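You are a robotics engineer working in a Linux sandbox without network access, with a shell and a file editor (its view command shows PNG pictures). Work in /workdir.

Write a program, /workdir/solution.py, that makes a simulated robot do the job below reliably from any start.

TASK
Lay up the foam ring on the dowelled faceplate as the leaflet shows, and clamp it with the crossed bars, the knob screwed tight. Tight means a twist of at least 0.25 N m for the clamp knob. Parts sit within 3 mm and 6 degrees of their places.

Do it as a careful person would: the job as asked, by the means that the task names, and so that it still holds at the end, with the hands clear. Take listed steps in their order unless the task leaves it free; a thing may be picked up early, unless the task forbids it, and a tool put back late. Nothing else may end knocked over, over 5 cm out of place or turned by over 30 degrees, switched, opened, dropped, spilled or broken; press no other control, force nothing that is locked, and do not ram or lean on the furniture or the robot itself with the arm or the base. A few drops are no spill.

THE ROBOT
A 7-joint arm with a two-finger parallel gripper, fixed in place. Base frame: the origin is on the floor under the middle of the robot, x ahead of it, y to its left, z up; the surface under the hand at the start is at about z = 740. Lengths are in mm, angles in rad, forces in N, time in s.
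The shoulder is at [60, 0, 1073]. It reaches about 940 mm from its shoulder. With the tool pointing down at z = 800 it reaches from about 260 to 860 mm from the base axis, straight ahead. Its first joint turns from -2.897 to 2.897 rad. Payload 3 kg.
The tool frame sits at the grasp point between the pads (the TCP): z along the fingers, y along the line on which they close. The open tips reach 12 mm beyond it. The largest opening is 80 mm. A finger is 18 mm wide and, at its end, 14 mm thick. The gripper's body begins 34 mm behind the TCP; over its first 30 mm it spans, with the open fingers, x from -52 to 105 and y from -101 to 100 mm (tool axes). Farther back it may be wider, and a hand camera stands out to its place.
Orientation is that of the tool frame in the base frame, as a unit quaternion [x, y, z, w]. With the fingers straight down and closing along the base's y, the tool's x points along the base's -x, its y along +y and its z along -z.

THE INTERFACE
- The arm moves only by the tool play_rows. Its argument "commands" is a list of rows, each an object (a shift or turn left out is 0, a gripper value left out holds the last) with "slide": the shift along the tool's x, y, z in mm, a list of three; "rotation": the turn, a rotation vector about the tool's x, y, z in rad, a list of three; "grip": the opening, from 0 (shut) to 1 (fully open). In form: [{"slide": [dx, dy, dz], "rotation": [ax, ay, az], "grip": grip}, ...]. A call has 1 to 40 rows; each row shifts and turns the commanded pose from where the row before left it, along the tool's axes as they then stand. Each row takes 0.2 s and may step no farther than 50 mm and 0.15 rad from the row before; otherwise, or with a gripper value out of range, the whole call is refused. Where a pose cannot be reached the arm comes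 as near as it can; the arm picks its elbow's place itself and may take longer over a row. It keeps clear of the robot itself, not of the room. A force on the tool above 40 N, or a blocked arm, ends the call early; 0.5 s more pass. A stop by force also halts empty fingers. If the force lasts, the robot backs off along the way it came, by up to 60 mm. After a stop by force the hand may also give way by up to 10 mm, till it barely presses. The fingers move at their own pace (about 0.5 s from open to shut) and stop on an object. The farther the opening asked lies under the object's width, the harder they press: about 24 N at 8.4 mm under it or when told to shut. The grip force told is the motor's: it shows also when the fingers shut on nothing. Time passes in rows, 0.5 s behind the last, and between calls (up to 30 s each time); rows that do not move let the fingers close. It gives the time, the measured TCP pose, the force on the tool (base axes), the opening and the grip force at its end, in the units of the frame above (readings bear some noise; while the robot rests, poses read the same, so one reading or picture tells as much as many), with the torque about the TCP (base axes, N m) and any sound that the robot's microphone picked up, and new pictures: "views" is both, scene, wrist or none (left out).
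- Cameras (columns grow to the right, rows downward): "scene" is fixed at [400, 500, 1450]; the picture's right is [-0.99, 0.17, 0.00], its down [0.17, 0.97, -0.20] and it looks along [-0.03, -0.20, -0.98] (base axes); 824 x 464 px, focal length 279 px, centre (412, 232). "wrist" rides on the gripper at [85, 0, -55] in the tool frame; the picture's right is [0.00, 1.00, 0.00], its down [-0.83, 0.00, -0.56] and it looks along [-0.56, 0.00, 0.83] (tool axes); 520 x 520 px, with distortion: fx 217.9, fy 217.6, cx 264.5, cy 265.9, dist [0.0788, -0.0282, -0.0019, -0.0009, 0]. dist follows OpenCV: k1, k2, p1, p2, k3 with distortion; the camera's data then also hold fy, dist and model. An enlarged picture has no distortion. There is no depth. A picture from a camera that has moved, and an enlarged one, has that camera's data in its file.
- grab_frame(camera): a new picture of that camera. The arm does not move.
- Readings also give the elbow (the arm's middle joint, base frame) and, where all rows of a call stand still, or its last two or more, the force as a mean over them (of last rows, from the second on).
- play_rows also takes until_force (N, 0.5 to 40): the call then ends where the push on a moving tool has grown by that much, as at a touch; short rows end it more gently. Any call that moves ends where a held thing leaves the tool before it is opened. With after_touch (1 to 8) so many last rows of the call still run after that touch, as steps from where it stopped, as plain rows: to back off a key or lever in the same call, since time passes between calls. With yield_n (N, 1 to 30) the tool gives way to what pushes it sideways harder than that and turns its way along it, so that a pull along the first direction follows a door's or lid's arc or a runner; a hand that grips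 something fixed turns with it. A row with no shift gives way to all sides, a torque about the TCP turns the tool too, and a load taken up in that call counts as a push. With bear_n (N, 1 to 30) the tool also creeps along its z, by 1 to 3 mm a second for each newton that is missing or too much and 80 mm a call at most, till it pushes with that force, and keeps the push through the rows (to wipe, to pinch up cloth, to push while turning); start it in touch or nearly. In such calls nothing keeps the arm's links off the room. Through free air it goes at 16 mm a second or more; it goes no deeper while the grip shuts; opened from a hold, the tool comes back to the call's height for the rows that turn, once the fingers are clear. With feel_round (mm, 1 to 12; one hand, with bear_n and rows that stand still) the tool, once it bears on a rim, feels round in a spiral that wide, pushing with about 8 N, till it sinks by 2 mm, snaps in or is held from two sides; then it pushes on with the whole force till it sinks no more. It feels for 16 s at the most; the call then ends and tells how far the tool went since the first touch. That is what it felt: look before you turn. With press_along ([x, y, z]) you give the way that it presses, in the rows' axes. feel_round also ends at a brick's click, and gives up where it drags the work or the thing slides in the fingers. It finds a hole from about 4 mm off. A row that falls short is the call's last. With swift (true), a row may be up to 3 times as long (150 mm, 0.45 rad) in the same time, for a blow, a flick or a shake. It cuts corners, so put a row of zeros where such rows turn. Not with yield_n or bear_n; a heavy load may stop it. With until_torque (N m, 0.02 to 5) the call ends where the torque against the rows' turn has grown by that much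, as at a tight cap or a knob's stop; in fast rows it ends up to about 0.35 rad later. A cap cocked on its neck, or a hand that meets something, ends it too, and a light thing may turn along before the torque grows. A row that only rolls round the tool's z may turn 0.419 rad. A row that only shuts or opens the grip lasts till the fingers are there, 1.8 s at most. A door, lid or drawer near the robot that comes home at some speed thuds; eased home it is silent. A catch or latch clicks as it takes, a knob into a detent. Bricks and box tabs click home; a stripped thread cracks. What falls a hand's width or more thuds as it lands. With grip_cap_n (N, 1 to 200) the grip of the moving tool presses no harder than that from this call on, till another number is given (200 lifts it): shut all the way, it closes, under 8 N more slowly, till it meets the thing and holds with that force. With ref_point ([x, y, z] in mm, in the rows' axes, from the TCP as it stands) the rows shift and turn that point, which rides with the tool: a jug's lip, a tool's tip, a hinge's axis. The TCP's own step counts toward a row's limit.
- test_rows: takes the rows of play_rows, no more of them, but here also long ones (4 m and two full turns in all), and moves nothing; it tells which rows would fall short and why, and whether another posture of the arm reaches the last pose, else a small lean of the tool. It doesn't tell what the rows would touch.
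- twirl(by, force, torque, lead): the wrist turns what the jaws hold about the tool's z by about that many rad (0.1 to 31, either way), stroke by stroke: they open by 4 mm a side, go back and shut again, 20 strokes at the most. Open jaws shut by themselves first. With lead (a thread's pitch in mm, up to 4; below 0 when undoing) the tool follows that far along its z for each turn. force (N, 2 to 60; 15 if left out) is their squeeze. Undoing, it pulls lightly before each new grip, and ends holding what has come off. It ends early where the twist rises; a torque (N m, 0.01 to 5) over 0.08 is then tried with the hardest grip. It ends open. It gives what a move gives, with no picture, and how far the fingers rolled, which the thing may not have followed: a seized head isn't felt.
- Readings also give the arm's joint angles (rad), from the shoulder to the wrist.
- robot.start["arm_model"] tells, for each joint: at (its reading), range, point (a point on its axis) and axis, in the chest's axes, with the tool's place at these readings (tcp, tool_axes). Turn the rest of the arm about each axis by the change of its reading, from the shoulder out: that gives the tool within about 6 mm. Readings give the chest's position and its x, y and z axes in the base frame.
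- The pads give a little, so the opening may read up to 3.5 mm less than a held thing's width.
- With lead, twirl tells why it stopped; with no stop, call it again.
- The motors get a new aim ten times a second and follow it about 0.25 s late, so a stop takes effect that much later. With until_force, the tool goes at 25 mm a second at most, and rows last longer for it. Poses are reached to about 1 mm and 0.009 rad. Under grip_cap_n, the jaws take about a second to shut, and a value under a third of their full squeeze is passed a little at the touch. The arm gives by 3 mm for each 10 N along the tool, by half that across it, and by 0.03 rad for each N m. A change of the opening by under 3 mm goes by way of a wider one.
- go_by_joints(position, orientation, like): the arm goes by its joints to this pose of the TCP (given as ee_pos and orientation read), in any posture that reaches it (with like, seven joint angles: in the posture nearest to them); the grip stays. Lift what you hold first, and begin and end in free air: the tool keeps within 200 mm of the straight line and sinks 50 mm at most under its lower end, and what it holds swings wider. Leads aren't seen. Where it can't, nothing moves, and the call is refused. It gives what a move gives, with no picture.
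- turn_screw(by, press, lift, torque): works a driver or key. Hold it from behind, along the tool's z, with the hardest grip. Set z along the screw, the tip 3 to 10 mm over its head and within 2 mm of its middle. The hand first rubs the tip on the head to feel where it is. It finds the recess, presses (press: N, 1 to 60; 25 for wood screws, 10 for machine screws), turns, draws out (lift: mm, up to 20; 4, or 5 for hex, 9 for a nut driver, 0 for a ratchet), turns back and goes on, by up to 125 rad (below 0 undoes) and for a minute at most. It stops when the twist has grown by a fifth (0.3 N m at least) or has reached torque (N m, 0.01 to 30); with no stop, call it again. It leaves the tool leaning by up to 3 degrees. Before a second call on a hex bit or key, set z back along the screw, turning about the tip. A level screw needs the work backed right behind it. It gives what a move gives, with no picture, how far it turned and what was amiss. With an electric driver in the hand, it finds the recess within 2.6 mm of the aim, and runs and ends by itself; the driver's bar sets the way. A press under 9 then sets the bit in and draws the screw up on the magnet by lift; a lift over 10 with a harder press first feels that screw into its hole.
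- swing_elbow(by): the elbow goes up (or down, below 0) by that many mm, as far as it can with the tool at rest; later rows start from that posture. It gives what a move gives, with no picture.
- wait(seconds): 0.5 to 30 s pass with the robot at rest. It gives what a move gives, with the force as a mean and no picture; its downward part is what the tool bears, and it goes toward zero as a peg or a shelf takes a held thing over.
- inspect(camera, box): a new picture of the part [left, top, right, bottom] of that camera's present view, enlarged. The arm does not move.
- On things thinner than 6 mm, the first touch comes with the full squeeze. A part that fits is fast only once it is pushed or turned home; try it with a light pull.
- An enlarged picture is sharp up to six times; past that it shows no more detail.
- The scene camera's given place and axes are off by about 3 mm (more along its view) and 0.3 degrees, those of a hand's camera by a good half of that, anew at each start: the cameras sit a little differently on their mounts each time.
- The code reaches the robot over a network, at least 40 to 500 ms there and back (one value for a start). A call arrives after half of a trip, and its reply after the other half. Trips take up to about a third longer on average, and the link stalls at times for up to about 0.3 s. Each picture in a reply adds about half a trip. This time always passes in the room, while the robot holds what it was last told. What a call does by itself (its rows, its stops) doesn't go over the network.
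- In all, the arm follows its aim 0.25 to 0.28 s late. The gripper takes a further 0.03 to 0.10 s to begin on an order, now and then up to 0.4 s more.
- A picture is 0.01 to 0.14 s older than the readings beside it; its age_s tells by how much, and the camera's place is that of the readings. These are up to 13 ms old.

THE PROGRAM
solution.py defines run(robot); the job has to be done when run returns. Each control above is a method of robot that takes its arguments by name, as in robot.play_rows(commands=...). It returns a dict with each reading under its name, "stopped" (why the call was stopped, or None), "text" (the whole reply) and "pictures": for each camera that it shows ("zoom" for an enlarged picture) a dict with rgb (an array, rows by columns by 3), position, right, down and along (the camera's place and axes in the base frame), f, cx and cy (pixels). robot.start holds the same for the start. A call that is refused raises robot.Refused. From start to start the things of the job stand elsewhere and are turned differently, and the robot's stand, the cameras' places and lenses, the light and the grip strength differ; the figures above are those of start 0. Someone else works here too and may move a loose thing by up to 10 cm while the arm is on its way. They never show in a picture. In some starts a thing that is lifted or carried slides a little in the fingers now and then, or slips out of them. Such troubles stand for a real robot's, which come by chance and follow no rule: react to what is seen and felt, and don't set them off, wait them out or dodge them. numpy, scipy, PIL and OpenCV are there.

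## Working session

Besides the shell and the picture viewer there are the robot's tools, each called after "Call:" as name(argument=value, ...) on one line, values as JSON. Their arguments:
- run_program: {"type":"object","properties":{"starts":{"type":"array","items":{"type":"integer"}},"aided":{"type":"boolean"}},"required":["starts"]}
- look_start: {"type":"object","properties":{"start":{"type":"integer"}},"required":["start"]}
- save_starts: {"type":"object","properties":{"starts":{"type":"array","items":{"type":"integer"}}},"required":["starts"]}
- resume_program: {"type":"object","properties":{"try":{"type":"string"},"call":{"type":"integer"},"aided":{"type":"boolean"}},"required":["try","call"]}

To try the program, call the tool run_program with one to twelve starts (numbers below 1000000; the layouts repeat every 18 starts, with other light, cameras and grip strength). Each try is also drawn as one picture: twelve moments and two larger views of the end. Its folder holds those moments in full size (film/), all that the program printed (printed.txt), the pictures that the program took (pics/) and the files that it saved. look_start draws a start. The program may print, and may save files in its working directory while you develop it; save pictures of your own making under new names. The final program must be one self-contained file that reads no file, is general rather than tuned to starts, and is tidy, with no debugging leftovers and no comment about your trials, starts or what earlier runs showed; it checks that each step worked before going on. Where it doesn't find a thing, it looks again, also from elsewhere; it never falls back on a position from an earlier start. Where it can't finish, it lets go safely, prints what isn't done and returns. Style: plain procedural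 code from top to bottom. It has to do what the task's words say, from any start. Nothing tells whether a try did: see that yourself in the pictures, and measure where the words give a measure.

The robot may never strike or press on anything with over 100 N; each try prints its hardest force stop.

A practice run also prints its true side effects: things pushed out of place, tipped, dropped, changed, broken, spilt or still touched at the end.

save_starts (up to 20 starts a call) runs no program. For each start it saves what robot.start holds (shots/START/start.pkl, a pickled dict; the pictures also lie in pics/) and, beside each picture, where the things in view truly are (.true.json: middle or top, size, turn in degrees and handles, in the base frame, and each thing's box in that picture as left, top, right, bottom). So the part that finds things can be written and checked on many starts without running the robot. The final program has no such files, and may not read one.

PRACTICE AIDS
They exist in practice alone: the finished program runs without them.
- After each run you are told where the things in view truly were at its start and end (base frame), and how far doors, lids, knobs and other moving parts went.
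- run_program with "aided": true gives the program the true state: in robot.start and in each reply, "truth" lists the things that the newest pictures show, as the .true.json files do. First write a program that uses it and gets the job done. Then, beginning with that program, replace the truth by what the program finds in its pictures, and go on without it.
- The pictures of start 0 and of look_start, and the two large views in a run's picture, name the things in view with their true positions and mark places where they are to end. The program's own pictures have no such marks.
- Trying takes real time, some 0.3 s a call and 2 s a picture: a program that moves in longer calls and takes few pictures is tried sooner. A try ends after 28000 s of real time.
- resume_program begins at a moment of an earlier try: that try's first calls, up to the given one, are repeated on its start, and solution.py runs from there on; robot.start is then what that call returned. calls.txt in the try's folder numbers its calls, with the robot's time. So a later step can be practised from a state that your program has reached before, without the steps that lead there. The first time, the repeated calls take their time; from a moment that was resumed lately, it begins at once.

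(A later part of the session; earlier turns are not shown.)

```bash
cd /workdir; cat src/c_vision.py src/d_plate.py
```

```text
# ---------------------------------------------------------------- pictures

def make_view(picture, on_hand):
    """An undistorted picture with its camera, its colour gradients and the mask of what the hand leaves free."""
    placed = pose(picture['position'])
    placed[:3, :3] = Rotation.from_matrix(np.c_[picture['right'], picture['down'], picture['along']]).as_matrix()
    rgb = np.asarray(picture['rgb'], np.float32)
    smooth = cv2.GaussianBlur(rgb / np.median(rgb), (0, 0), 0.8)
    view = dict(given=placed, camera=placed @ job['mount'] if on_hand else placed, f=picture['f'],
                centre=np.array([picture['cx'], picture['cy']]) - 0.5,
                log=np.log(cv2.GaussianBlur(rgb, (0, 0), 0.7) + 3),
                dx=cv2.Sobel(smooth, cv2.CV_32F, 1, 0) / 8, dy=cv2.Sobel(smooth, cv2.CV_32F, 0, 1) / 8,
                free=np.zeros(rgb.shape[:2], np.float32), solids=placed_parts())
    view['noise'] = max(0.003, float(np.median(np.linalg.norm(view['dx'], axis=2))))
    view['free'][2:-2, 2:-2] = 1
    if on_hand:
        view['free'][max(0, int(picture['cy'] + 0.78 * picture['f'])):] = 0
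        for low, high in finger_boxes(job['reading']['opening']):
            pixels = project(view, apply(tool_now(), corners(np.subtract(low, 1), np.add(high, 1))))[0]
            cv2.fillConvexPoly(view['free'], cv2.convexHull(np.round(pixels).astype(np.int32)), 0)
    return view


def take_view(points=None):
    """A picture from the hand's camera, enlarged to these points."""
    box = [0, 0, 520, 520]
    if points is not None:
        seen = (apply(inverse(tool_now()), points) - CAMERA_PLACE) @ CAMERA_AXES.T
        pixels = np.clip(265 + 222 * seen[:, :2] / np.maximum(seen[:, 2:], 10), 0, (520, 455))
        half = np.clip(np.ptp(pixels, axis=0).max() / 2 + 8, 45, 260)
        centre = np.clip((pixels.min(0) + pixels.max(0)) / 2, half, 520 - half)
        box = [int(v) for v in (*(centre - half), *(centre + half))]
    return make_view(job['robot'].inspect(camera='wrist', box=box)['pictures']['zoom'], True)


def surroundings(kind, where, margin):
    points = apply(where, EDGES[kind][::5, :3])
    return np.vstack([points + shift for shift in margin * np.vstack([np.eye(3)[:2], -np.eye(3)[:2]])])


def project(view, points, camera=None):
    camera = view['camera'] if camera is None else camera
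    seen = (points - camera[:3, 3]) @ camera[:3, :3]
    depth = np.maximum(seen[..., 2], 1.0)
    return view['centre'] + view['f'] * seen[..., :2] / depth[..., None], depth


def eye_of(view):
    return view['camera'][:3, 3]


def along_ray(eye, points, z):
    """Where the lines of sight through these points meet the level plane at z."""
    return eye + (points - eye) * (z - eye[2]) / (points[..., 2:] - eye[2])


def sample(image, pixels):
    pixels = np.clip(pixels, -9, 9999).astype(np.float32)
    return cv2.remap(image, pixels[..., 0], pixels[..., 1], cv2.INTER_LINEAR)


def on_plane(view, image, grid, z):
    """The image as it lies on the level plane at z, at the grid's points."""
    return sample(image, project(view, np.dstack([grid, np.full(grid.shape[:2], z)]))[0])


def make_grid(centre, half, cell):
    steps = np.arange(-np.ceil(half / cell), np.ceil(half / cell) + 1) * cell
    return np.stack(np.meshgrid(centre[0] + steps, centre[1] + steps), -1)


# ---------------------------------------------------------------- fitting a shape to the edges in a picture

def open_edges(view, kind, where):
    """The shape's edge samples that none of the picture's solids hides. The knob's sides count only from the side."""
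    edges, eye = EDGES[kind], apply(inverse(where), eye_of(view))
    if kind == 'knob' and abs(eye[2]) > 0.45 * np.linalg.norm(eye):
        edges = edges[edges[:, 11] != 0]
    points = apply(where, edges[:, :3])
    sight = eye_of(view) - points
    rays = points + sight / np.linalg.norm(sight, axis=1)[:, None] * np.arange(3.0, 130, 4)[:, None, None]
    hidden = np.zeros(len(points), bool)
    for other, place in view['solids']:
        hidden |= (solid_distance(other, place, rays) < 0.5).any(1)
    return edges[~hidden]


def match_edges(view, edges, where, span):
    """For each visible sample of the edges: the picture's best edge within span mm, and how far off it lies."""
    if len(edges) < 8:
        return None
    axes = where[:3, :3].T
    points = apply(where, edges[:, :3])
    sight = eye_of(view) - points
    sight /= np.linalg.norm(sight, axis=1)[:, None]
    side, cap = (edges[:, 6:9] @ axes * sight).sum(1), (edges[:, 9:12] @ axes * sight).sum(1)
    facing = np.where(edges[:, 11] == 0, np.abs(side) < 0.066, np.maximum(side, cap) > 0.1)
    pixels, depth = project(view, points)
    seen = facing & (depth > 15) & (sample(view['free'], pixels[None])[0] > 0.9)
    if seen.sum() < 8:
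        return None
    pixels, scale = pixels[seen], view['f'] / depth[seen]
    along = project(view, points[seen] + 0.2 * edges[seen, 3:6] @ axes)[0] - pixels
    along /= np.linalg.norm(along, axis=1)[:, None] + 1e-9
    across = np.c_[-along[:, 1], along[:, 0]]
    reach = np.maximum(span * scale, 1.5)
    steps = np.linspace(-1, 1, 2 * int(np.clip(reach.max(), 8, 40)) + 1)
    probes = pixels[:, None] + across[:, None] * (reach[:, None] * steps)[..., None]
    dx, dy = sample(view['dx'], probes), sample(view['dy'], probes)
    slope = [np.linalg.norm(dx * d[:, :1, None] + dy * d[:, 1:, None], axis=2) for d in (across, along)]
    strength = (slope[0] - 0.7 * slope[1]) * sample(view['free'], probes)
    peaks = (strength[:, 1:-1] >= strength[:, :-2]) & (strength[:, 1:-1] >= strength[:, 2:])
    best = 1 + np.argmax(peaks * np.sqrt(np.maximum(strength[:, 1:-1], 0)) * np.exp(-steps[1:-1] ** 2), axis=1)
    row = np.arange(len(best))
    before, peak, after = (strength[row, best + i] for i in (-1, 0, 1))
    between = np.clip((after - before) / (2 * (2 * peak - before - after) + 1e-9), -0.5, 0.5)
    off = (steps[best] + between * (steps[1] - steps[0])) * reach
    found = peaks[row, best - 1] & (peak > 2.5 * view['noise'])
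    return dict(seen=seen, points=edges[seen, :3][found], pixels=(pixels + across * off[:, None])[found],
                across=across[found], spread=np.maximum(0.35 * span * scale, 0.5)[found],
                agrees=found & (np.abs(off) < np.maximum(0.6 * scale, 0.9)))


def edge_misfit(view, match, where, camera=None):
    pixels = project(view, apply(where, match['points']), camera)[0]
    return ((pixels - match['pixels']) * match['across']).sum(1) / match['spread']


def robust_solve(misfit, values, leeway):
    """A few steps of least squares that ignore outliers; each value is held to zero within its leeway."""
    free = np.flatnonzero(leeway)
    nudges = np.eye(len(values))[free] * leeway * 1e-3
    values = values.copy()
    for _ in range(3):
        errors = misfit(values)
        slopes = np.array([(misfit(values + nudge) - errors) / 1e-3 for nudge in nudges])
        weighted = slopes / (1 + errors ** 2)
        step = np.linalg.solve(weighted @ slopes.T + np.eye(len(free)), weighted @ errors + values[free] / leeway[free])
        values[free] -= step * leeway[free]
    return values


def fit_shape(view, kind, guess, leeway, spans=SPANS):
    """Fits the pose, free by leeway (shifts and turns, z up). Gives it with the share of edges met."""
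    before, values, where = flat(*middle(kind, guess), yaw_of(guess)), np.zeros(6), guess
    after, edges = inverse(before) @ guess, open_edges(view, kind, guess)
    for span in spans:
        match = match_edges(view, edges, where, span)
        if match is None or len(match['points']) < 8:
            return where, 0.0
        values = robust_solve(lambda v: edge_misfit(view, match, before @ pose(v[:3], v[3:]) @ after),
                              values, np.array(leeway, float))
        where = before @ pose(values[:3], values[3:]) @ after
    return where, edges_met(view, kind, where)


def edges_met(view, kind, where):
    match = match_edges(view, open_edges(view, kind, where), where, 1.0)
    least = 0.25 * np.count_nonzero(EDGES[kind][:, 11])
    return 0.0 if match is None else match['agrees'].sum() / max(len(match['agrees']), least)


def fit_lying(view, kind, guess, spans=SPANS):
    """Fits a loose part at the guess's height and tilt and, unless it is plainly upright on the table, also freed."""
    where, met = fit_shape(view, kind, guess, (10, 10, 0, 0, 0, 0.2), spans)
    if kind == 'knob' and met < 0.85:
        other, other_met = fit_shape(view, kind, turned_over(eye_of(view), where), (10, 10, 0, 0, 0, 0.2), spans)
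        if other_met > met + 0.08:
            where, met = other, other_met
    if not is_plain_upright(kind, where) or kind not in ROUNDS and 0.3 < met < 0.85:
        other, other_met = fit_shape(view, kind, where, (8, 8, 4, 0.15, 0.15, 0.15), spans)
        if other_met > met + 0.08 and above_table(kind, other) > -5:
            where, met = other, other_met
    return where, met


def turned_over(eye, knob):
    """The knob's pose the other way up, with its star on the same line of sight."""
    other = knob @ pose((0, 0, -HEIGHT['knob']), (np.pi, 0, 0))
    stars = [apply(where, (0, 0, -KNOB_STAR / 2)) for where in (knob, other)]
    return shifted(other, along_ray(eye, stars[0], stars[1][2]) - stars[1])


def rolled_over(kind, where):
    """For a bar, its poses on each of its other three long faces, at rest on the same level."""
    axis = pose((0, 0, -HEIGHT[kind] / 2))
    poses = [where @ axis @ pose(turn=(quarter * np.pi / 2, 0, 0)) @ inverse(axis) for quarter in (1, 2, 3)]
    return [raised(other, above_table(kind, where) - above_table(kind, other)) for other in poses if kind in BARS]


# ---------------------------------------------------------------- finding things

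def grey_of(view, grid):
    """The table's colour: the median of the duller half of what lies at the grid's points."""
    colours = on_plane(view, view['log'], grid, job['table'])[on_plane(view, view['free'], grid, job['table']) > 0.9]
    tint = np.linalg.norm(colours - colours.mean(1, keepdims=True), axis=1)
    return np.median(colours[tint <= np.median(tint)], axis=0)


def colour_map(view, kind, grey):
    """For each pixel, from 0 to 1: how much it looks like this kind of part."""
    colours = view['log'] - grey
    red, blue = colours[..., 0] - colours[..., 1], colours[..., 2] - colours[..., 1]
    saturation = np.hypot(red, blue)
    if kind == 'knob':
        return np.clip((-0.4 - colours.mean(2)) / 0.25, 0, 1) * np.clip((0.35 - saturation) / 0.1, 0, 1)
    if kind == 'washer':
        return np.clip((0.2 - saturation) / 0.05, 0, 1) * np.clip((colours.mean(2) + 0.7) / 0.2, 0, 1)
    hue, least, most = COLOURS[kind]
    off_hue = np.abs((np.degrees(np.arctan2(blue, red)) - hue + 180) % 360 - 180)
    width = 20 if kind in ('plain', 'prop', 'plate') else 30
    in_range = np.minimum(saturation / least - 0.8, 1.2 - saturation / most) / 0.25
    return np.clip(np.minimum((width - off_hue) / 8, in_range), 0, 1)


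def best_places(score, count, least, window):
    peaks = np.argwhere((score == ndimage.maximum_filter(score, window)) & (score > least))
    return sorted(map(tuple, peaks), key=lambda index: -score[index])[:count]


def outline_guesses(view, kind, colour, grid, bottom, top):
    """Poses at which the part's outline fits the patches that have its colour both at its top and at its foot."""
    cell = grid[0, 1, 0] - grid[0, 0, 0]
    free = np.minimum(on_plane(view, view['free'], grid, top), on_plane(view, view['free'], grid, bottom + 3))
    filled = np.minimum(on_plane(view, colour, grid, top), on_plane(view, colour, grid, bottom + 3))
    filled = filled * free + 0.25 * (1 - free)
    patch = make_grid((0, 0), (ROUNDS.get(kind) or (120 if kind == 'plate' else 100)) + 15, cell)
    turns = np.radians(np.arange(0, 360 if kind in SEGMENTS else 180 if kind in BARS else 1, 5))
    scores = []
    for turn in turns:
        own = patch @ flat(0, 0, 0, turn)[:2, :2] + own_middle(kind)[:2]
        distance = outline_distance(kind, own[..., 0], own[..., 1])
        inside, border = distance < -1, (distance > 2) & (distance < 14)
        scores.append(cv2.filter2D(filled, -1, (inside / inside.sum() - border / border.sum()).astype(np.float32)))
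    scores = np.array(scores)
    return [flat(*grid[index], top, turns[scores[:, index[0], index[1]].argmax()]) @ pose(-own_middle(kind))
            for index in best_places(scores.max(0), 6, 0.4, int(50 / cell))]


def ring_guesses(view, kind, centre, half, top):
    """Poses at which the picture shows the round part's rim with the hole inside it."""
    grid = make_grid(centre, half, 1.25)
    shade = cv2.GaussianBlur(on_plane(view, view['log'].mean(2), grid, top), (0, 0), 0.7)
    dx, dy = cv2.Sobel(shade, cv2.CV_32F, 1, 0) / 8, cv2.Sobel(shade, cv2.CV_32F, 0, 1) / 8
    score = on_plane(view, view['free'], grid, top)
    for radius in (ROUNDS[kind], STUD_HOLE):
        total = np.zeros_like(shade)
        for angle in np.arange(24) * np.pi / 12:
            x, y, _ = direction(angle).astype(np.float32)
            slope = np.clip(np.abs(dx * x + dy * y) - 0.7 * np.abs(dy * x - dx * y), 0, 0.03) / 0.03
            total += np.roll(slope, (-round(radius * y / 1.25), -round(radius * x / 1.25)), (0, 1))
        score = score * total / 24
    return [flat(*grid[index], top) for index in best_places(score, 8, 0.12, 15)]


def colour_share(view, kind, colour, where):
    """How much of the visible top face, or of a toppled part's core, has the part's colour."""
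    own = make_grid(own_middle(kind), 100 if kind not in ROUNDS else 20, 4.0).reshape(-1, 2)
    own = own[(outline_distance(kind, *own.T) < -3) & (np.hypot(*own.T) > 8)]
    depth = HEIGHT[kind] * np.resize((0.3, 0.5, 0.7), len(own)) * is_toppled(kind, where)
    pixels = project(view, apply(where, np.c_[own, -depth]))[0][None]
    free = sample(view['free'], pixels)
    return (sample(colour, pixels) * free).sum() / max(free.sum(), 0.6 * len(own))


def looks_right(view, kind, colour, where, least=0.6):
    """Tells whether the part's colour fills it. The glossy knob may mirror the light; then its edges must tell."""
    return colour_share(view, kind, colour, where) > least or kind == 'knob' and edges_met(view, kind, where) > 0.75


def is_in_dark_stretch(view, colour, place):
    """Tells whether the knob's colour goes on round this place, as on the floor beyond the table."""
    ring = project(view, arc_edge(place, 55, 40)[:, :3])[0][None]
    return sample(colour * view['free'], ring).sum() > 0.15 * sample(view['free'], ring).sum()


def is_behind_leaflet(view, place):
    if job['leaflet'] is None:
        return False
    ends = apply(inverse(job['leaflet']), [eye_of(view), place])
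    behind = ends[:, 0] - LEAFLET_SLOPE * ends[:, 2]
    return behind[1] > 0 and abs(np.interp(0, behind, ends[:, 1])) < LEAFLET_HALF + 5


def is_open_table(view, place):
    """Tells whether the picture shows the table at this place, rather than the plate or the leaflet."""
    return not is_behind_leaflet(view, place) and not is_over_plate(place, 5) and polar(place)[0] < 1000


def overlap(kind, a, b):
    """Tells whether these two poses of a part take up much the same room."""
    return np.mean(solid_distance(kind, a, apply(b, POINTS[kind])) < 6) > 0.3


def upright_guesses(view, kind, colour, centre, half, level):
    """Rough poses of parts of this kind that stand upright at that level."""
    guesses, top = [], level + HEIGHT[kind]
    if kind in ('washer', 'knob'):
        guesses += ring_guesses(view, kind, centre, half, top)
    if kind != 'washer':
        guesses += outline_guesses(view, kind, colour, make_grid(centre, half, 3.0), level, top)
    return guesses


def is_look_alike(view, kind, points):
    """Tells whether the picture shows a known loose part of this kind's colour at most of these points."""
    for part in job['parts']:
        if COLOURS.get(part['kind'], part['kind']) == COLOURS.get(kind, kind):
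            on_top = along_ray(eye_of(view), points, part['pose'][2, 3])
            if np.mean(solid_distance(part['kind'], part['pose'], on_top) < 8) > 0.7:
                return True
    return False


def ways_to_lie(kind):
    """How the part may lie after a fall, as (roll, pitch)."""
    if kind in ROUNDS:
        return [(0, pitch) for pitch in ((0.8, np.pi / 2, np.pi) if kind == 'knob' else (0.4, 0.8, 1.2, np.pi / 2))]
    turns = [(0.25, 0), (0, 0.25), (0.5, 0), (0, 0.5), (0.5, 0.5), (0.5, -0.5), (0, 1.0)]
    turns.append((np.pi / 2, 0) if kind in BARS else (0, np.pi / 2))
    return [(sign * roll, sign * pitch) for roll, pitch in turns for sign in (-1, 1)]


def levels_near(place):
    """The heights at which a part may have come to rest round this place."""
    tops = {job['table'] + 23 * round((where[2, 3] - job['table']) / 23) for _, where in solids_near(place)}
    return sorted(tops | {job['table']})


def tilted_guesses(view, kind, colour, centre, half):
    """Rough poses at which the part, toppled or leaning on something, fits the patches of its colour."""
    own = POINTS[kind].mean(0)
    grid, size = make_grid(centre, half, 3.0), np.linalg.norm(POINTS[kind] - own, axis=1).max()
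    filled = ndimage.grey_closing(on_plane(view, colour * view['free'], grid, job['table'] + 20), 5)
    patches = cv2.GaussianBlur(filled, (0, 0), size / 8) - cv2.GaussianBlur(filled, (0, 0), size / 2)
    guesses = []
    for index in best_places(patches, 8, 0.15, int(size / 3)):
        place, fits = np.r_[grid[index], job['table'] + 20], []
        if (is_look_alike(view, kind, place[None]) or is_behind_leaflet(view, place)
                or kind == 'knob' and is_in_dark_stretch(view, colour, place)):
            continue
        yaws = np.arange(24) * np.pi / 12
        for (roll, pitch), yaw, level in itertools.product(ways_to_lie(kind), yaws, levels_near(place)):
            turned = flat(0, 0, 0, yaw) @ pose(turn=(roll, pitch, 0)) @ pose(-own)
            guess = shifted(turned, along_ray(eye_of(view), place, level - apply(turned, POINTS[kind])[:, 2].min()))
            if colour_share(view, kind, colour, guess) > 0.6:
                fits.append(fit_shape(dict(view, solids=[]), kind, guess, (10, 10, 0, 0, 0, 0.2), (10, 5, 2.5)))
        guesses += [where for where, _ in sorted(fits, key=lambda fit: -fit[1])[:15]]
    return guesses


def could_rest(kind, where):
    """Tells whether the part so placed is neither sunk into another thing nor, beside the plate, in the air."""
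    points, place = apply(where, POINTS[kind]), middle(kind, where)
    gaps = points[:, 2] - job['table']
    for solid in solids_near(place):
        gaps = np.minimum(gaps, solid_distance(*solid, points))
    return np.mean(gaps < -5) < 0.05 and (gaps.min() < 5 or is_over_plate(place, 20)) and within_table(place) > -150


def fallen_fits(view, kind, colour, centre, half):
    """Fits, as (pose, share of edges met), of a part that has fallen on its side, on another part or on the plate."""
    guesses = tilted_guesses(view, kind, colour, centre, half)
    for level in {job['table'] + 23, job['plate'][2, 3] + DOWEL_HEIGHT, *levels_near(job['plate'][:3, 3])}:
        for guess in upright_guesses(view, kind, colour, centre, half, level):
            guesses += [guess] + rolled_over(kind, guess)
    fits = [fit_lying(dict(view, solids=solids_near(middle(kind, guess))), kind, guess, (9,) + SPANS)
            for guess in guesses]
    return [(where, met - 0.06) for where, met in fits
            if met > 0.66 and could_rest(kind, where) and not is_look_alike(view, kind, apply(where, POINTS[kind]))
            and not is_behind_leaflet(view, middle(kind, where)) and looks_right(view, kind, colour, where)
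            and sum(apart(kind, where, mirage) < 6 for mirage in job['mirages']) < 2]


def find_parts(view, kind, centre, half, fallen):
    """The poses of the loose parts of this kind within half of the centre, if asked also of a fallen one."""
    colour = colour_map(view, kind, job['grey'])
    fits = [fit_lying(view, kind, guess) for guess in upright_guesses(view, kind, colour, centre, half, job['table'])]
    fits = [(where, met) for where, met in fits if is_open_table(view, middle(kind, where))]
    if fallen:
        fits += sorted(fallen_fits(view, kind, colour, centre, half), key=lambda fit: -fit[1])[:1]
    found = []
    for where, met in sorted(fits, key=lambda fit: -fit[1]):
        if met > 0.6 and looks_right(view, kind, colour, where) and not any(overlap(kind, where, b) for b in found):
            found.append(where)
    return found


def find_leaflet(view):
    """Finds the leaflet's foot, a long straight step up to white, and turns the plate's frame to point its x there."""
    own = np.stack(np.meshgrid(np.arange(210.0, 420, 2), np.arange(-440.0, 441, 4)), -1)
    best, plates = 0.2, [job['plate'] @ flat(0, 0, 0, quarter * np.pi / 2) for quarter in range(4)]
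    for plate, skew in itertools.product(plates, np.linspace(-0.08, 0.08, 17)):
        if plate[:3, 0] @ direction(polar(plate[:3, 3])[1]) < 0:
            continue
        frame = plate @ flat(0, 0, -PLATE_HEIGHT, skew)
        grid = own @ frame[:2, :2].T + frame[:2, 3]
        colours = on_plane(view, view['log'], grid, job['table']) - job['grey']
        free, light = on_plane(view, view['free'], grid, job['table']), colours.mean(2)
        white = (np.ptp(colours, axis=2) < 0.2) & (light > 0.1)
        step = np.clip((light[:, 5:] - light[:, :-5]) / 0.15, 0, 1) * white[:, 5:]
        plain = np.linalg.norm(colours[:, 5:] - colours[:, :-5], axis=2) < 0.1
        score = ndimage.uniform_filter1d((step - 0.5 * plain) * free[:, 5:] * free[:, :-5], int(LEAFLET_HALF / 2), 0,
                                         mode='constant')
        if score.max() > best:
            row, column = np.unravel_index(score.argmax(), score.shape)
            best, job['plate'], job['leaflet'] = score.max(), plate, frame @ pose((*own[row, column + 2], 0))


# ---------------------------------------------------------------- the faceplate and the table

def plate_guesses(view):
    grid = make_grid((300, 0), 800, 6.0)
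    near = grid[np.hypot(*(grid - (500, 0)).transpose(2, 0, 1)) < 600][None, ::5]
    colour = colour_map(view, 'plate', grey_of(view, near))
    top = job['table'] + PLATE_HEIGHT
    return [guess for guess in outline_guesses(view, 'plate', colour, grid, top - 8, top)
            if 300 < polar(guess[:3, 3])[0] < 750]


def plate_stand(plate, turn, pitch, distance, aside):
    """The pose for looking at the plate with the wrist turned and pitched so, from that far off and that far aside."""
    tool = tool_down((0, 0, 0), polar(plate[:3, 3])[1] + turn, pitch)
    focus = CAMERA_PLACE + np.array([aside, -0.15 * distance, distance]) @ CAMERA_AXES
    return shifted(tool, plate[:3, 3] + 70 * UP - apply(tool, focus))


def fit_plate(view, guess):
    """Fits the plate by its rim, and then its turn by the dowels' tips."""
    rim = fit_shape(view, 'rim', guess, (30, 30, 10, 0, 0, 0), WIDE_SPANS)[0]
    shade = view['log'][..., 1]
    turns = np.radians(np.arange(-45, 45, 0.5))
    tips = np.array([apply(rim @ flat(0, 0, 0, turn), np.c_[DOWELS, np.full(8, DOWEL_HEIGHT)]) for turn in turns])
    light = cv2.GaussianBlur(shade, (0, 0), 4) - cv2.GaussianBlur(shade, (0, 0), 9)
    score = np.minimum(sample(light, project(view, tips)[0]), 0.15).sum(1)
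    fits = [fit_shape(view, 'plate', rim @ flat(0, 0, 0, turns[index]), (3, 3, 4, 0.01, 0.01, 0.05), FINE_SPANS)
            for index in best_places(score, 4, -9, 7)]
    where = max(fits, key=lambda fit: fit[1])[0]
    return where, edges_met(view, 'tips', where)


def calibrate(views, fits):
    """Solves for the plate's pose and the camera's seat on its mount, from views all round the plate."""
    first = flat(*fits[0][:3, 3], yaw_of(fits[0]))
    values = np.zeros(10)
    for span in (2.0, 1.2, 0.8):
        matches = [match_edges(view, EDGES['plate'], fit, span) for view, fit in zip(views, fits)]

        def misfit(v):
            plate, mount = first @ flat(*v[:4]), pose(v[4:7], v[7:])
            return np.concatenate([edge_misfit(view, match, plate, view['given'] @ mount)
                                   for view, match in zip(views, matches)])

        for _ in range(4):
            values = robust_solve(misfit, values, np.array([20, 20, 20, 0.1, 1.5, 1.5, 2, 0.002, 0.002, 0.002]))
    job['plate'], job['mount'] = first @ flat(*values[:4]), pose(values[4:7], values[7:])
    job['table'] = job['plate'][2, 3] - PLATE_HEIGHT
    for view in views:
        view['camera'] = view['given'] @ job['mount']
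    return min(edges_met(view, 'tips', job['plate']) for view in views)


def measure_plate(guess):
    views, fits = [], []
    for stand in PLATE_STANDS:
        go_to(plate_stand(guess, *stand), opening=80)
        view = take_view(surroundings('plate', guess, 20))
        where, met = fit_plate(view, guess)
        if met > 0.5:
            views.append(view)
            fits.append(where)
            guess = flat(*where[:3, 3], yaw_of(where))
        elif not views:
            return False
    if len(views) < 5 or calibrate(views, fits) < 0.5:
        return False
    ring = arc_edge(job['plate'][:3, 3], PLATE_RADIUS + 25, 200)[None, :, :2]
    job['grey'] = np.median([grey_of(view, ring) for view in views], axis=0)
    return True


def look_over(place, height):
    """A wide picture of the table round this place, from about that height."""
    radius, azimuth = polar(place)
    tool = np.clip(radius - 0.25 * height + 70, 400, 660) * direction(azimuth) + SHOULDER
    go_to(tool_down((*tool[:2], job['table'] + height - 70), azimuth, 0.2), opening=80)
    return take_view()


def locate_plate():
    """Finds the plate in the scene camera's picture, or else by looking round with the hand's camera."""
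    for azimuth in (None, 0.0, 0.8, -0.8, None):
        if azimuth is None:
            view = make_view(job['robot'].grab_frame(camera='scene')['pictures']['scene'], False)
        else:
            view = look_over(SHOULDER + 500 * direction(azimuth), 430)
        if any(measure_plate(guess) for guess in plate_guesses(view)[:2]):
            return True
    return False


def follow_plate():
    """Looks whether the plate is where it was, and measures it anew if not. Tells whether its place is known."""
    before = job['plate']
    view = look_over(before[:3, 3], 330)
    if edges_met(view, 'plate', before) > 0.5:
        return True
    fits = [fit_shape(view, 'rim', shifted(before, (x, y, 0)), (30, 30, 0, 0, 0, 0), WIDE_SPANS)
            for x, y in itertools.product(range(-120, 121, 20), repeat=2)]
    if not measure_plate(max(fits, key=lambda fit: fit[1])[0]):
        return False
    turned = [job['plate'] @ flat(0, 0, 0, quarter * np.pi / 2) for quarter in range(4)]
    job['plate'] = min(turned, key=lambda plate: angle_between(plate, before))
    return True


def update_kind(view, kind, centre, half):
    eye, known = eye_of(view), [part for part in job['parts'] if part['kind'] == kind]
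    for where in find_parts(view, kind, centre, half, is_lost(kind)):
        same = next((part for part in known if overlap(kind, part['pose'], where)), None)
        if same is None:
            job['parts'].append(dict(kind=kind, failures=0, pose=where, seen_from=eye))
        elif is_plain_upright(kind, same['pose']) or edges_met(view, kind, where) > edges_met(view, kind, same['pose']):
            same.update(pose=where, seen_from=eye)
    for part in known:
        points = apply(part['pose'], EDGES[kind][:, :3])
        in_sight = sample(view['free'], project(view, points)[0][None]).mean() > 0.85
        gone = not looks_right(view, kind, colour_map(view, kind, job['grey']), part['pose'], 0.5)
        if part['seen_from'] is not eye and in_sight and (gone or edges_met(view, kind, part['pose']) < 0.3):
            forget(part)


def update_parts(view, centre, half):
    """Brings the list of loose parts up to date with what this picture shows round the centre."""
    for kind in kinds_left():
        was_lost = is_lost(kind)
        update_kind(view, kind, centre, half)
        if is_lost(kind) and not was_lost:
            update_kind(view, kind, centre, half)


def survey(enough):
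    """Looks over the table, from high up and then from nearer, till enough() holds."""
    places = [(90, 0, 420), (90, 400, 420), (90, -400, 420)]
    places += [(ahead, side, 300) for ahead in (200, -40) for side in (0, 270, -270, 520, -520)]
    for ahead, side, height in places:
        place = apply(job['plate'], (ahead, side, 0))
        view = look_over(place, height)
        if job['leaflet'] is None and side == 0:
            find_leaflet(view)
        update_parts(view, place, 0.95 * height)
        if enough():
            return True
    return False
```

```bash
cd /workdir; cat src/debug.py; cat hook_bars.py; cat hook_hang.py; cat mkdrop.sh ev.sh; cat t11.py
```

```text
# ---- development hooks
import pickle as _pickle, time as _time, sys as _sys, copy as _copy
np.set_printoptions(precision=2, suppress=True, linewidth=200)
_views, _log, _calls = [], [], [0]
def _say(*a):
    _log.append('%4d %6.1f ' % (_calls[0], job['reading']['t']) + ' '.join(str(x) for x in a))
def _state():
    s = {k: job[k] for k in job if k not in ('robot', 'reading', 'parts')}
    s['parts'] = [{k: p[k] for k in p if k != 'view'} for p in job['parts']]
    return _copy.deepcopy(s)
_make_view = make_view
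def make_view(picture, on_hand):
    view = _make_view(picture, on_hand)
    view['n'] = len(_views)
    _views.append(dict(picture=dict(picture), on_hand=on_hand, reading={k: job['reading'][k] for k in ('t', 'ee_pos', 'orientation', 'opening')},
                       job=_state(), call=_calls[0], fits=[], by=_sys._getframe(2).f_code.co_name))
    _views[-1]['picture']['rgb'] = cv2.imencode('.png', picture['rgb'])[1]
    _say('VIEW', view['n'], _views[-1]['by'])
    return view
_fit_shape = fit_shape
def fit_shape(view, kind, guess, *a, **k):
    where, met = _fit_shape(view, kind, guess, *a, **k)
    by = _sys._getframe(1).f_code.co_name
    if by == 'fit_lying':
        by = _sys._getframe(2).f_code.co_name
    if by not in ('find_parts', 'tilted_guesses', 'fallen_fits', 'fit_plate', 'follow_plate', 'fell_on_pins', 'reach_knob', '<listcomp>', '<genexpr>') and not (by == 'fit_held' and len(a[1]) < 5):
        _views[view['n']]['fits'].append((kind, guess, where, met))
        d = inverse(guess @ pose(own_middle(kind))) @ where @ pose(own_middle(kind))
        _say('  fit', by, kind, 'met %.2f' % met, d[:3, 3], np.degrees(turn_of(d)), 'at', middle(kind, where))
    return where, met
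def _wrap(name, show):
    f = globals()[name]
    def g(*a, **k):
        r = f(*a, **k)
        t = show(r, *a, **k)
        if t is not None:
            _say(name, t)
        return r
    globals()[name] = g
def _err(target):
    t = tool_now()
    return 'z %.1f err %s rot %s F %s' % (t[2, 3], t[:3, 3] - target[:3, 3], 1000 * turn_of(t @ inverse(target)), job['reading']['force'])
_wrap('creep', lambda r, target, *a: '%s %s' % (r, _err(target)))
_wrap('follow', lambda r, path, *a, **k: None if r or 'changed by as much' in str(job['reading']['stopped']) else 'SHORT %s | %s' % (_err(path[-1]), str(job['reading']['stopped'])[:50]))
_wrap('set_grip', lambda r, o: '%.1f -> %.1f' % (o, r))
_wrap('pick', lambda r, part, grasp: '%s %s lean %.2f turn %.2f r %.0f' % (part['kind'], r is not None, lean_of(grasp), wrist_turn(part['pose'] @ grasp), polar((part['pose'] @ grasp)[:3, 3])[0]))
_wrap('slide', lambda r, part, shift, tool: '%s %s lean %.2f' % (part['kind'], shift, lean_of(tool)))
_wrap('do_step', lambda r, kind: '%s %s ==========' % (kind, r))
_wrap('update_parts', lambda r, *a: 'missing %s n %d' % (missing_kinds(), len(job['parts'])))
_wrap('calibrate', lambda r, *a: 'met %.2f plate %s yaw %.2f mount %s %s' % (r, job['plate'][:3, 3], np.degrees(yaw_of(job['plate'])), job['mount'][:3, 3], 1000 * turn_of(job['mount'])))
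_wrap('lower_onto_pins', lambda r, kind, tool, o: '%s entry %.1f %s' % (r, tool[2, 3] + entry_height(kind), _err(tool)))
def _held(r, view, kind, held):
    if r is None: return 'NONE'
    _views[view['n']]['held'] = (kind, held, r)
    d = r @ inverse(held)
    if apart(kind, r, held) > 3:
        _views[view['n']]['fits'] = [(kind, None, tool_now() @ r, 0)]
        return 'SLID %s shift %s turn %s met %.2f' % (kind, d[:3, 3], np.degrees(turn_of(d)), edges_met(dict(view, solids=[]), kind, tool_now() @ r))
_wrap('fit_held', _held)
_wrap('is_seated', lambda r, *a: None if r else 'NOT SEATED')
_wrap('seen_on_seat', lambda r, *a: None if r else 'UNSEEN')
_wrap('fell_on_pins', lambda r, *a: 'FELL %s' % r)
_wrap('stand_up', lambda r, part: 'STAND UP tilt %.2f %s' % (tilt_of(part['kind'], part['pose']), r) if is_toppled(part['kind'], part['pose']) else None)
_wrap('tip_over', lambda r, part: 'TIP %s' % r)
_wrap('turn_over', lambda r, part: 'TURN OVER %s' % r)
_wrap('plan_moving', lambda r, *a: 'MOVING %s' % (r is not None))
_wrap('first_hold', lambda r, *a: 'misjudged %s' % job['misjudged'])
_wrap('find_parts', lambda r, view, kind, c, h, fallen: 'FALLEN %s %s' % (kind, [(middle(kind, w), round(float(tilt_of(kind, w)), 2), round(float(edges_met(view, kind, w)), 2)) for w in r]) if fallen and not _views[view['n']]['fits'].extend((kind, w, w, 0) for w in r) else None)
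_wrap('settle', lambda r, *a: 'SETTLE %s' % r)
_wrap('put_back', lambda r, *a: 'PUT BACK')
_wrap('look_closely', lambda r, p: None if r else 'GONE ' + p['kind'])
_wrap('plate_in_place', lambda r, p: None if r else 'PLATE GONE')
_states = []
_do_step = do_step
def do_step(kind):
    _states.append((_calls[0], kind, _state()))
    return _do_step(kind)
_DROP, _STOP = [], 99
_go_to = go_to
def go_to(target, hanging=15.0, opening=None):
    if job.get('carried') and _DROP and _DROP[0][0] == job['carried'][0]['kind'] and _sys._getframe(1).f_code.co_name == 'bring_onto_pins':
        share = _DROP.pop(0)[1]
        top = at_height(job['aim'], travel_height(hanging))
        follow([top])
        if share:
            path = level_path(job['aim'], at_height(target, top[2, 3]))
            follow(path[:max(1, int(share * len(path)))])
        set_grip(70)
        job['robot'].wait(seconds=1); _say('DROPPED at', tool_now()[:3, 3])
        return False
    return _go_to(target, hanging, opening)
_steps_left = steps_left
_do_step2 = do_step
def do_step(kind):
    return len(job['placed']) < _STOP and _do_step2(kind)
_RESUME = None
if _RESUME:
    def look_round():
        _calls[0], _, state = _pickle.loads(_RESUME)
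        job.update(state)
        for p in job['parts']: p.setdefault('seen_from', p['pose'][:3, 3] + 300 * UP)
        return True
class _Robot:
    def __init__(self, robot):
        self._r, self.start, self.Refused = robot, robot.start, robot.Refused
    def __getattr__(self, name):
        def call(**k):
            r = getattr(self._r, name)(**k)
            _calls[0] += 1
            if 'feel_round' in k:
                _say('FEEL', repr(r['text']))
            if name == 'wait':
                _say('WAIT', job['reading']['ee_pos'], r['ee_pos'], job['reading']['joint angles'], r['joint angles'])
            if name == 'twirl':
                _say(name, k, {x: r[x] for x in r if x in ('ee_pos', 'force', 'ft_torque', 'opening', 'stopped', 'heard', 'strokes', 'fingers rolled')}, '')
            elif r.get('heard'):
                _say('HEARD', r['heard'])
            return r
        return call
_run = run
def run(robot):
    t0 = _time.process_time()
    try:
        _run(_Robot(robot))
    finally:
        _pickle.dump(_views, open('views.pkl', 'wb'))
        _pickle.dump(_states, open('states.pkl', 'wb'))
        open('log.txt', 'w').write('\n'.join(_log) + '\n')
        print('cpu', round(_time.process_time() - t0), 'views', len(_views), 'placed', len(job['placed']))
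_FIRST = None
if _FIRST:
    _look_round = look_round
    def look_round():
        r = _look_round()
        STEPS.remove(_FIRST); STEPS.insert(0, _FIRST)
        return r
    class _Done(Exception): pass
    _bring = bring_onto_pins
    def bring_onto_pins(kind, held, seat):
        if not _DROP:
            print('recovered all', kind, lean_of(held)); put_back(*job['carried']); raise _Done()
        return _bring(kind, held, seat)
    _run2 = run
    def run(robot):
        try: _run2(robot)
        except _Done: pass

_did = set()
_fetch = fetch
def fetch(kind):
    global plan_turning_over
    if kind in BARS and kind not in _did:
        _did.add(kind)
        real = plan_turning_over
        def fake(part, where):
            other = rolled_over(kind, where)[1]
            plan = real(part, other)
            return plan and (inverse(where) @ other @ plan[0], plan[1])
        plan_turning_over = fake
        _say('PROVOKE flip', turn_over([p for p in job['parts'] if p['kind'] == kind][0]))
        plan_turning_over = real
        part, seat, held = _fetch(kind)
        if part is not None:
            spot = min(free_spots(part), key=lambda s: abs(polar(s)[0] - 560) + 0.2 * np.linalg.norm(s - part['pose'][:2, 3]) - within_table(s))
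            tool = tool_down((*spot, job['table'] + 118), polar(spot)[1] + np.pi / 2)
            tool = min((tool @ pose(turn=(r, 0, 0)) for r in (1.5, -1.5)), key=lambda t: polar(wrist_of(t)[0])[0])
            go_to(tool, hanging=60); job['carried'] = None
            set_grip(80); follow([shifted(raised(tool_now(), 10), -70 * tool[:3, 2])], 15.0); follow([raised(job['aim'], 60)])
            _say('PROVOKE drop'); search_near(tool[:3, 3])
    return _fetch(kind)
_follow3 = follow
def follow(path, *a, **k):
    if len(path) == 13 and a == (5.0,):
        for i, p in enumerate(path):
            r = _follow3([p], *a, **k); _say('lay', i, r, _err(p), job['reading']['ft_torque'], job['reading']['opening'])
            if i in (0, 6, 12): make_view(job['robot'].inspect(camera='wrist', box=[0, 0, 520, 520])['pictures']['zoom'], True)
            if not r: break
        return r
    return _follow3(path, *a, **k)

_lower = lower_onto_pins
def lower_onto_pins(kind, tool, outward):
    return _lower(kind, tool, -1.2 * outward)
_finish = finish_seating
def finish_seating(kind, seat):
    r = _finish(kind, seat)
    if r and kind in SEGMENTS and steps_left()[1] == kind:
        ease_outward(seat, np.pi, 3.5, everything_but(None)); _say('PROVOKE inward')
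    return r
sh /workdir/mk.sh; sed -i "s/^_DROP, _STOP = .*/_DROP, _STOP = $1, $2/" /workdir/solution.py; grep -n "^_DROP, " /workdir/solution.py
for d in "$@"; do echo "== $d $(tail -1 /workdir/runs/$d/printed.txt)"; grep -E "SLID|DROPPED|MOVING|STAND|FALLEN|FELL|UNSEEN|SETTLE|NONE|NOT SEATED|PUT BACK|GONE|SHORT|HEARD|slide |lower_onto_pins False|do_step .* False" /workdir/runs/$d/log.txt | cut -c1-${W:-170} | head -${N:-14}; done
from off import *
import sys,time,re
for run in sys.argv[1:]:
    L=open(f'runs/{run}/log.txt').read().split('\n'); V=vw.load(run); n=None
    for l in L:
        m=re.search(r'VIEW (\d+)',l)
        if m: n=int(m.group(1))
        m=re.search(r'FALLEN (\w+) (.*)',l)
        if m and m.group(2)!='[]' and m.group(1)!='knob':
            kind=m.group(1); x=V[n]; v=view_of(x); job['mirages']=[]; t=time.time()
            c=along_ray(eye_of(v),apply(v['camera'],(0,-10,100)),760)
            F=find_parts(v,kind,c,280,True)
            old=re.findall(r'\]\), ([\d.]+), ([\d.]+)',m.group(2))
            new=[(str(round(float(tilt_of(kind,w)),2)),str(round(float(edges_met(v,kind,w)),2))) for w in F]
            print(run,n,kind,'same' if sorted(old)==sorted(new) else (old,new),round(time.time()-t))
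```

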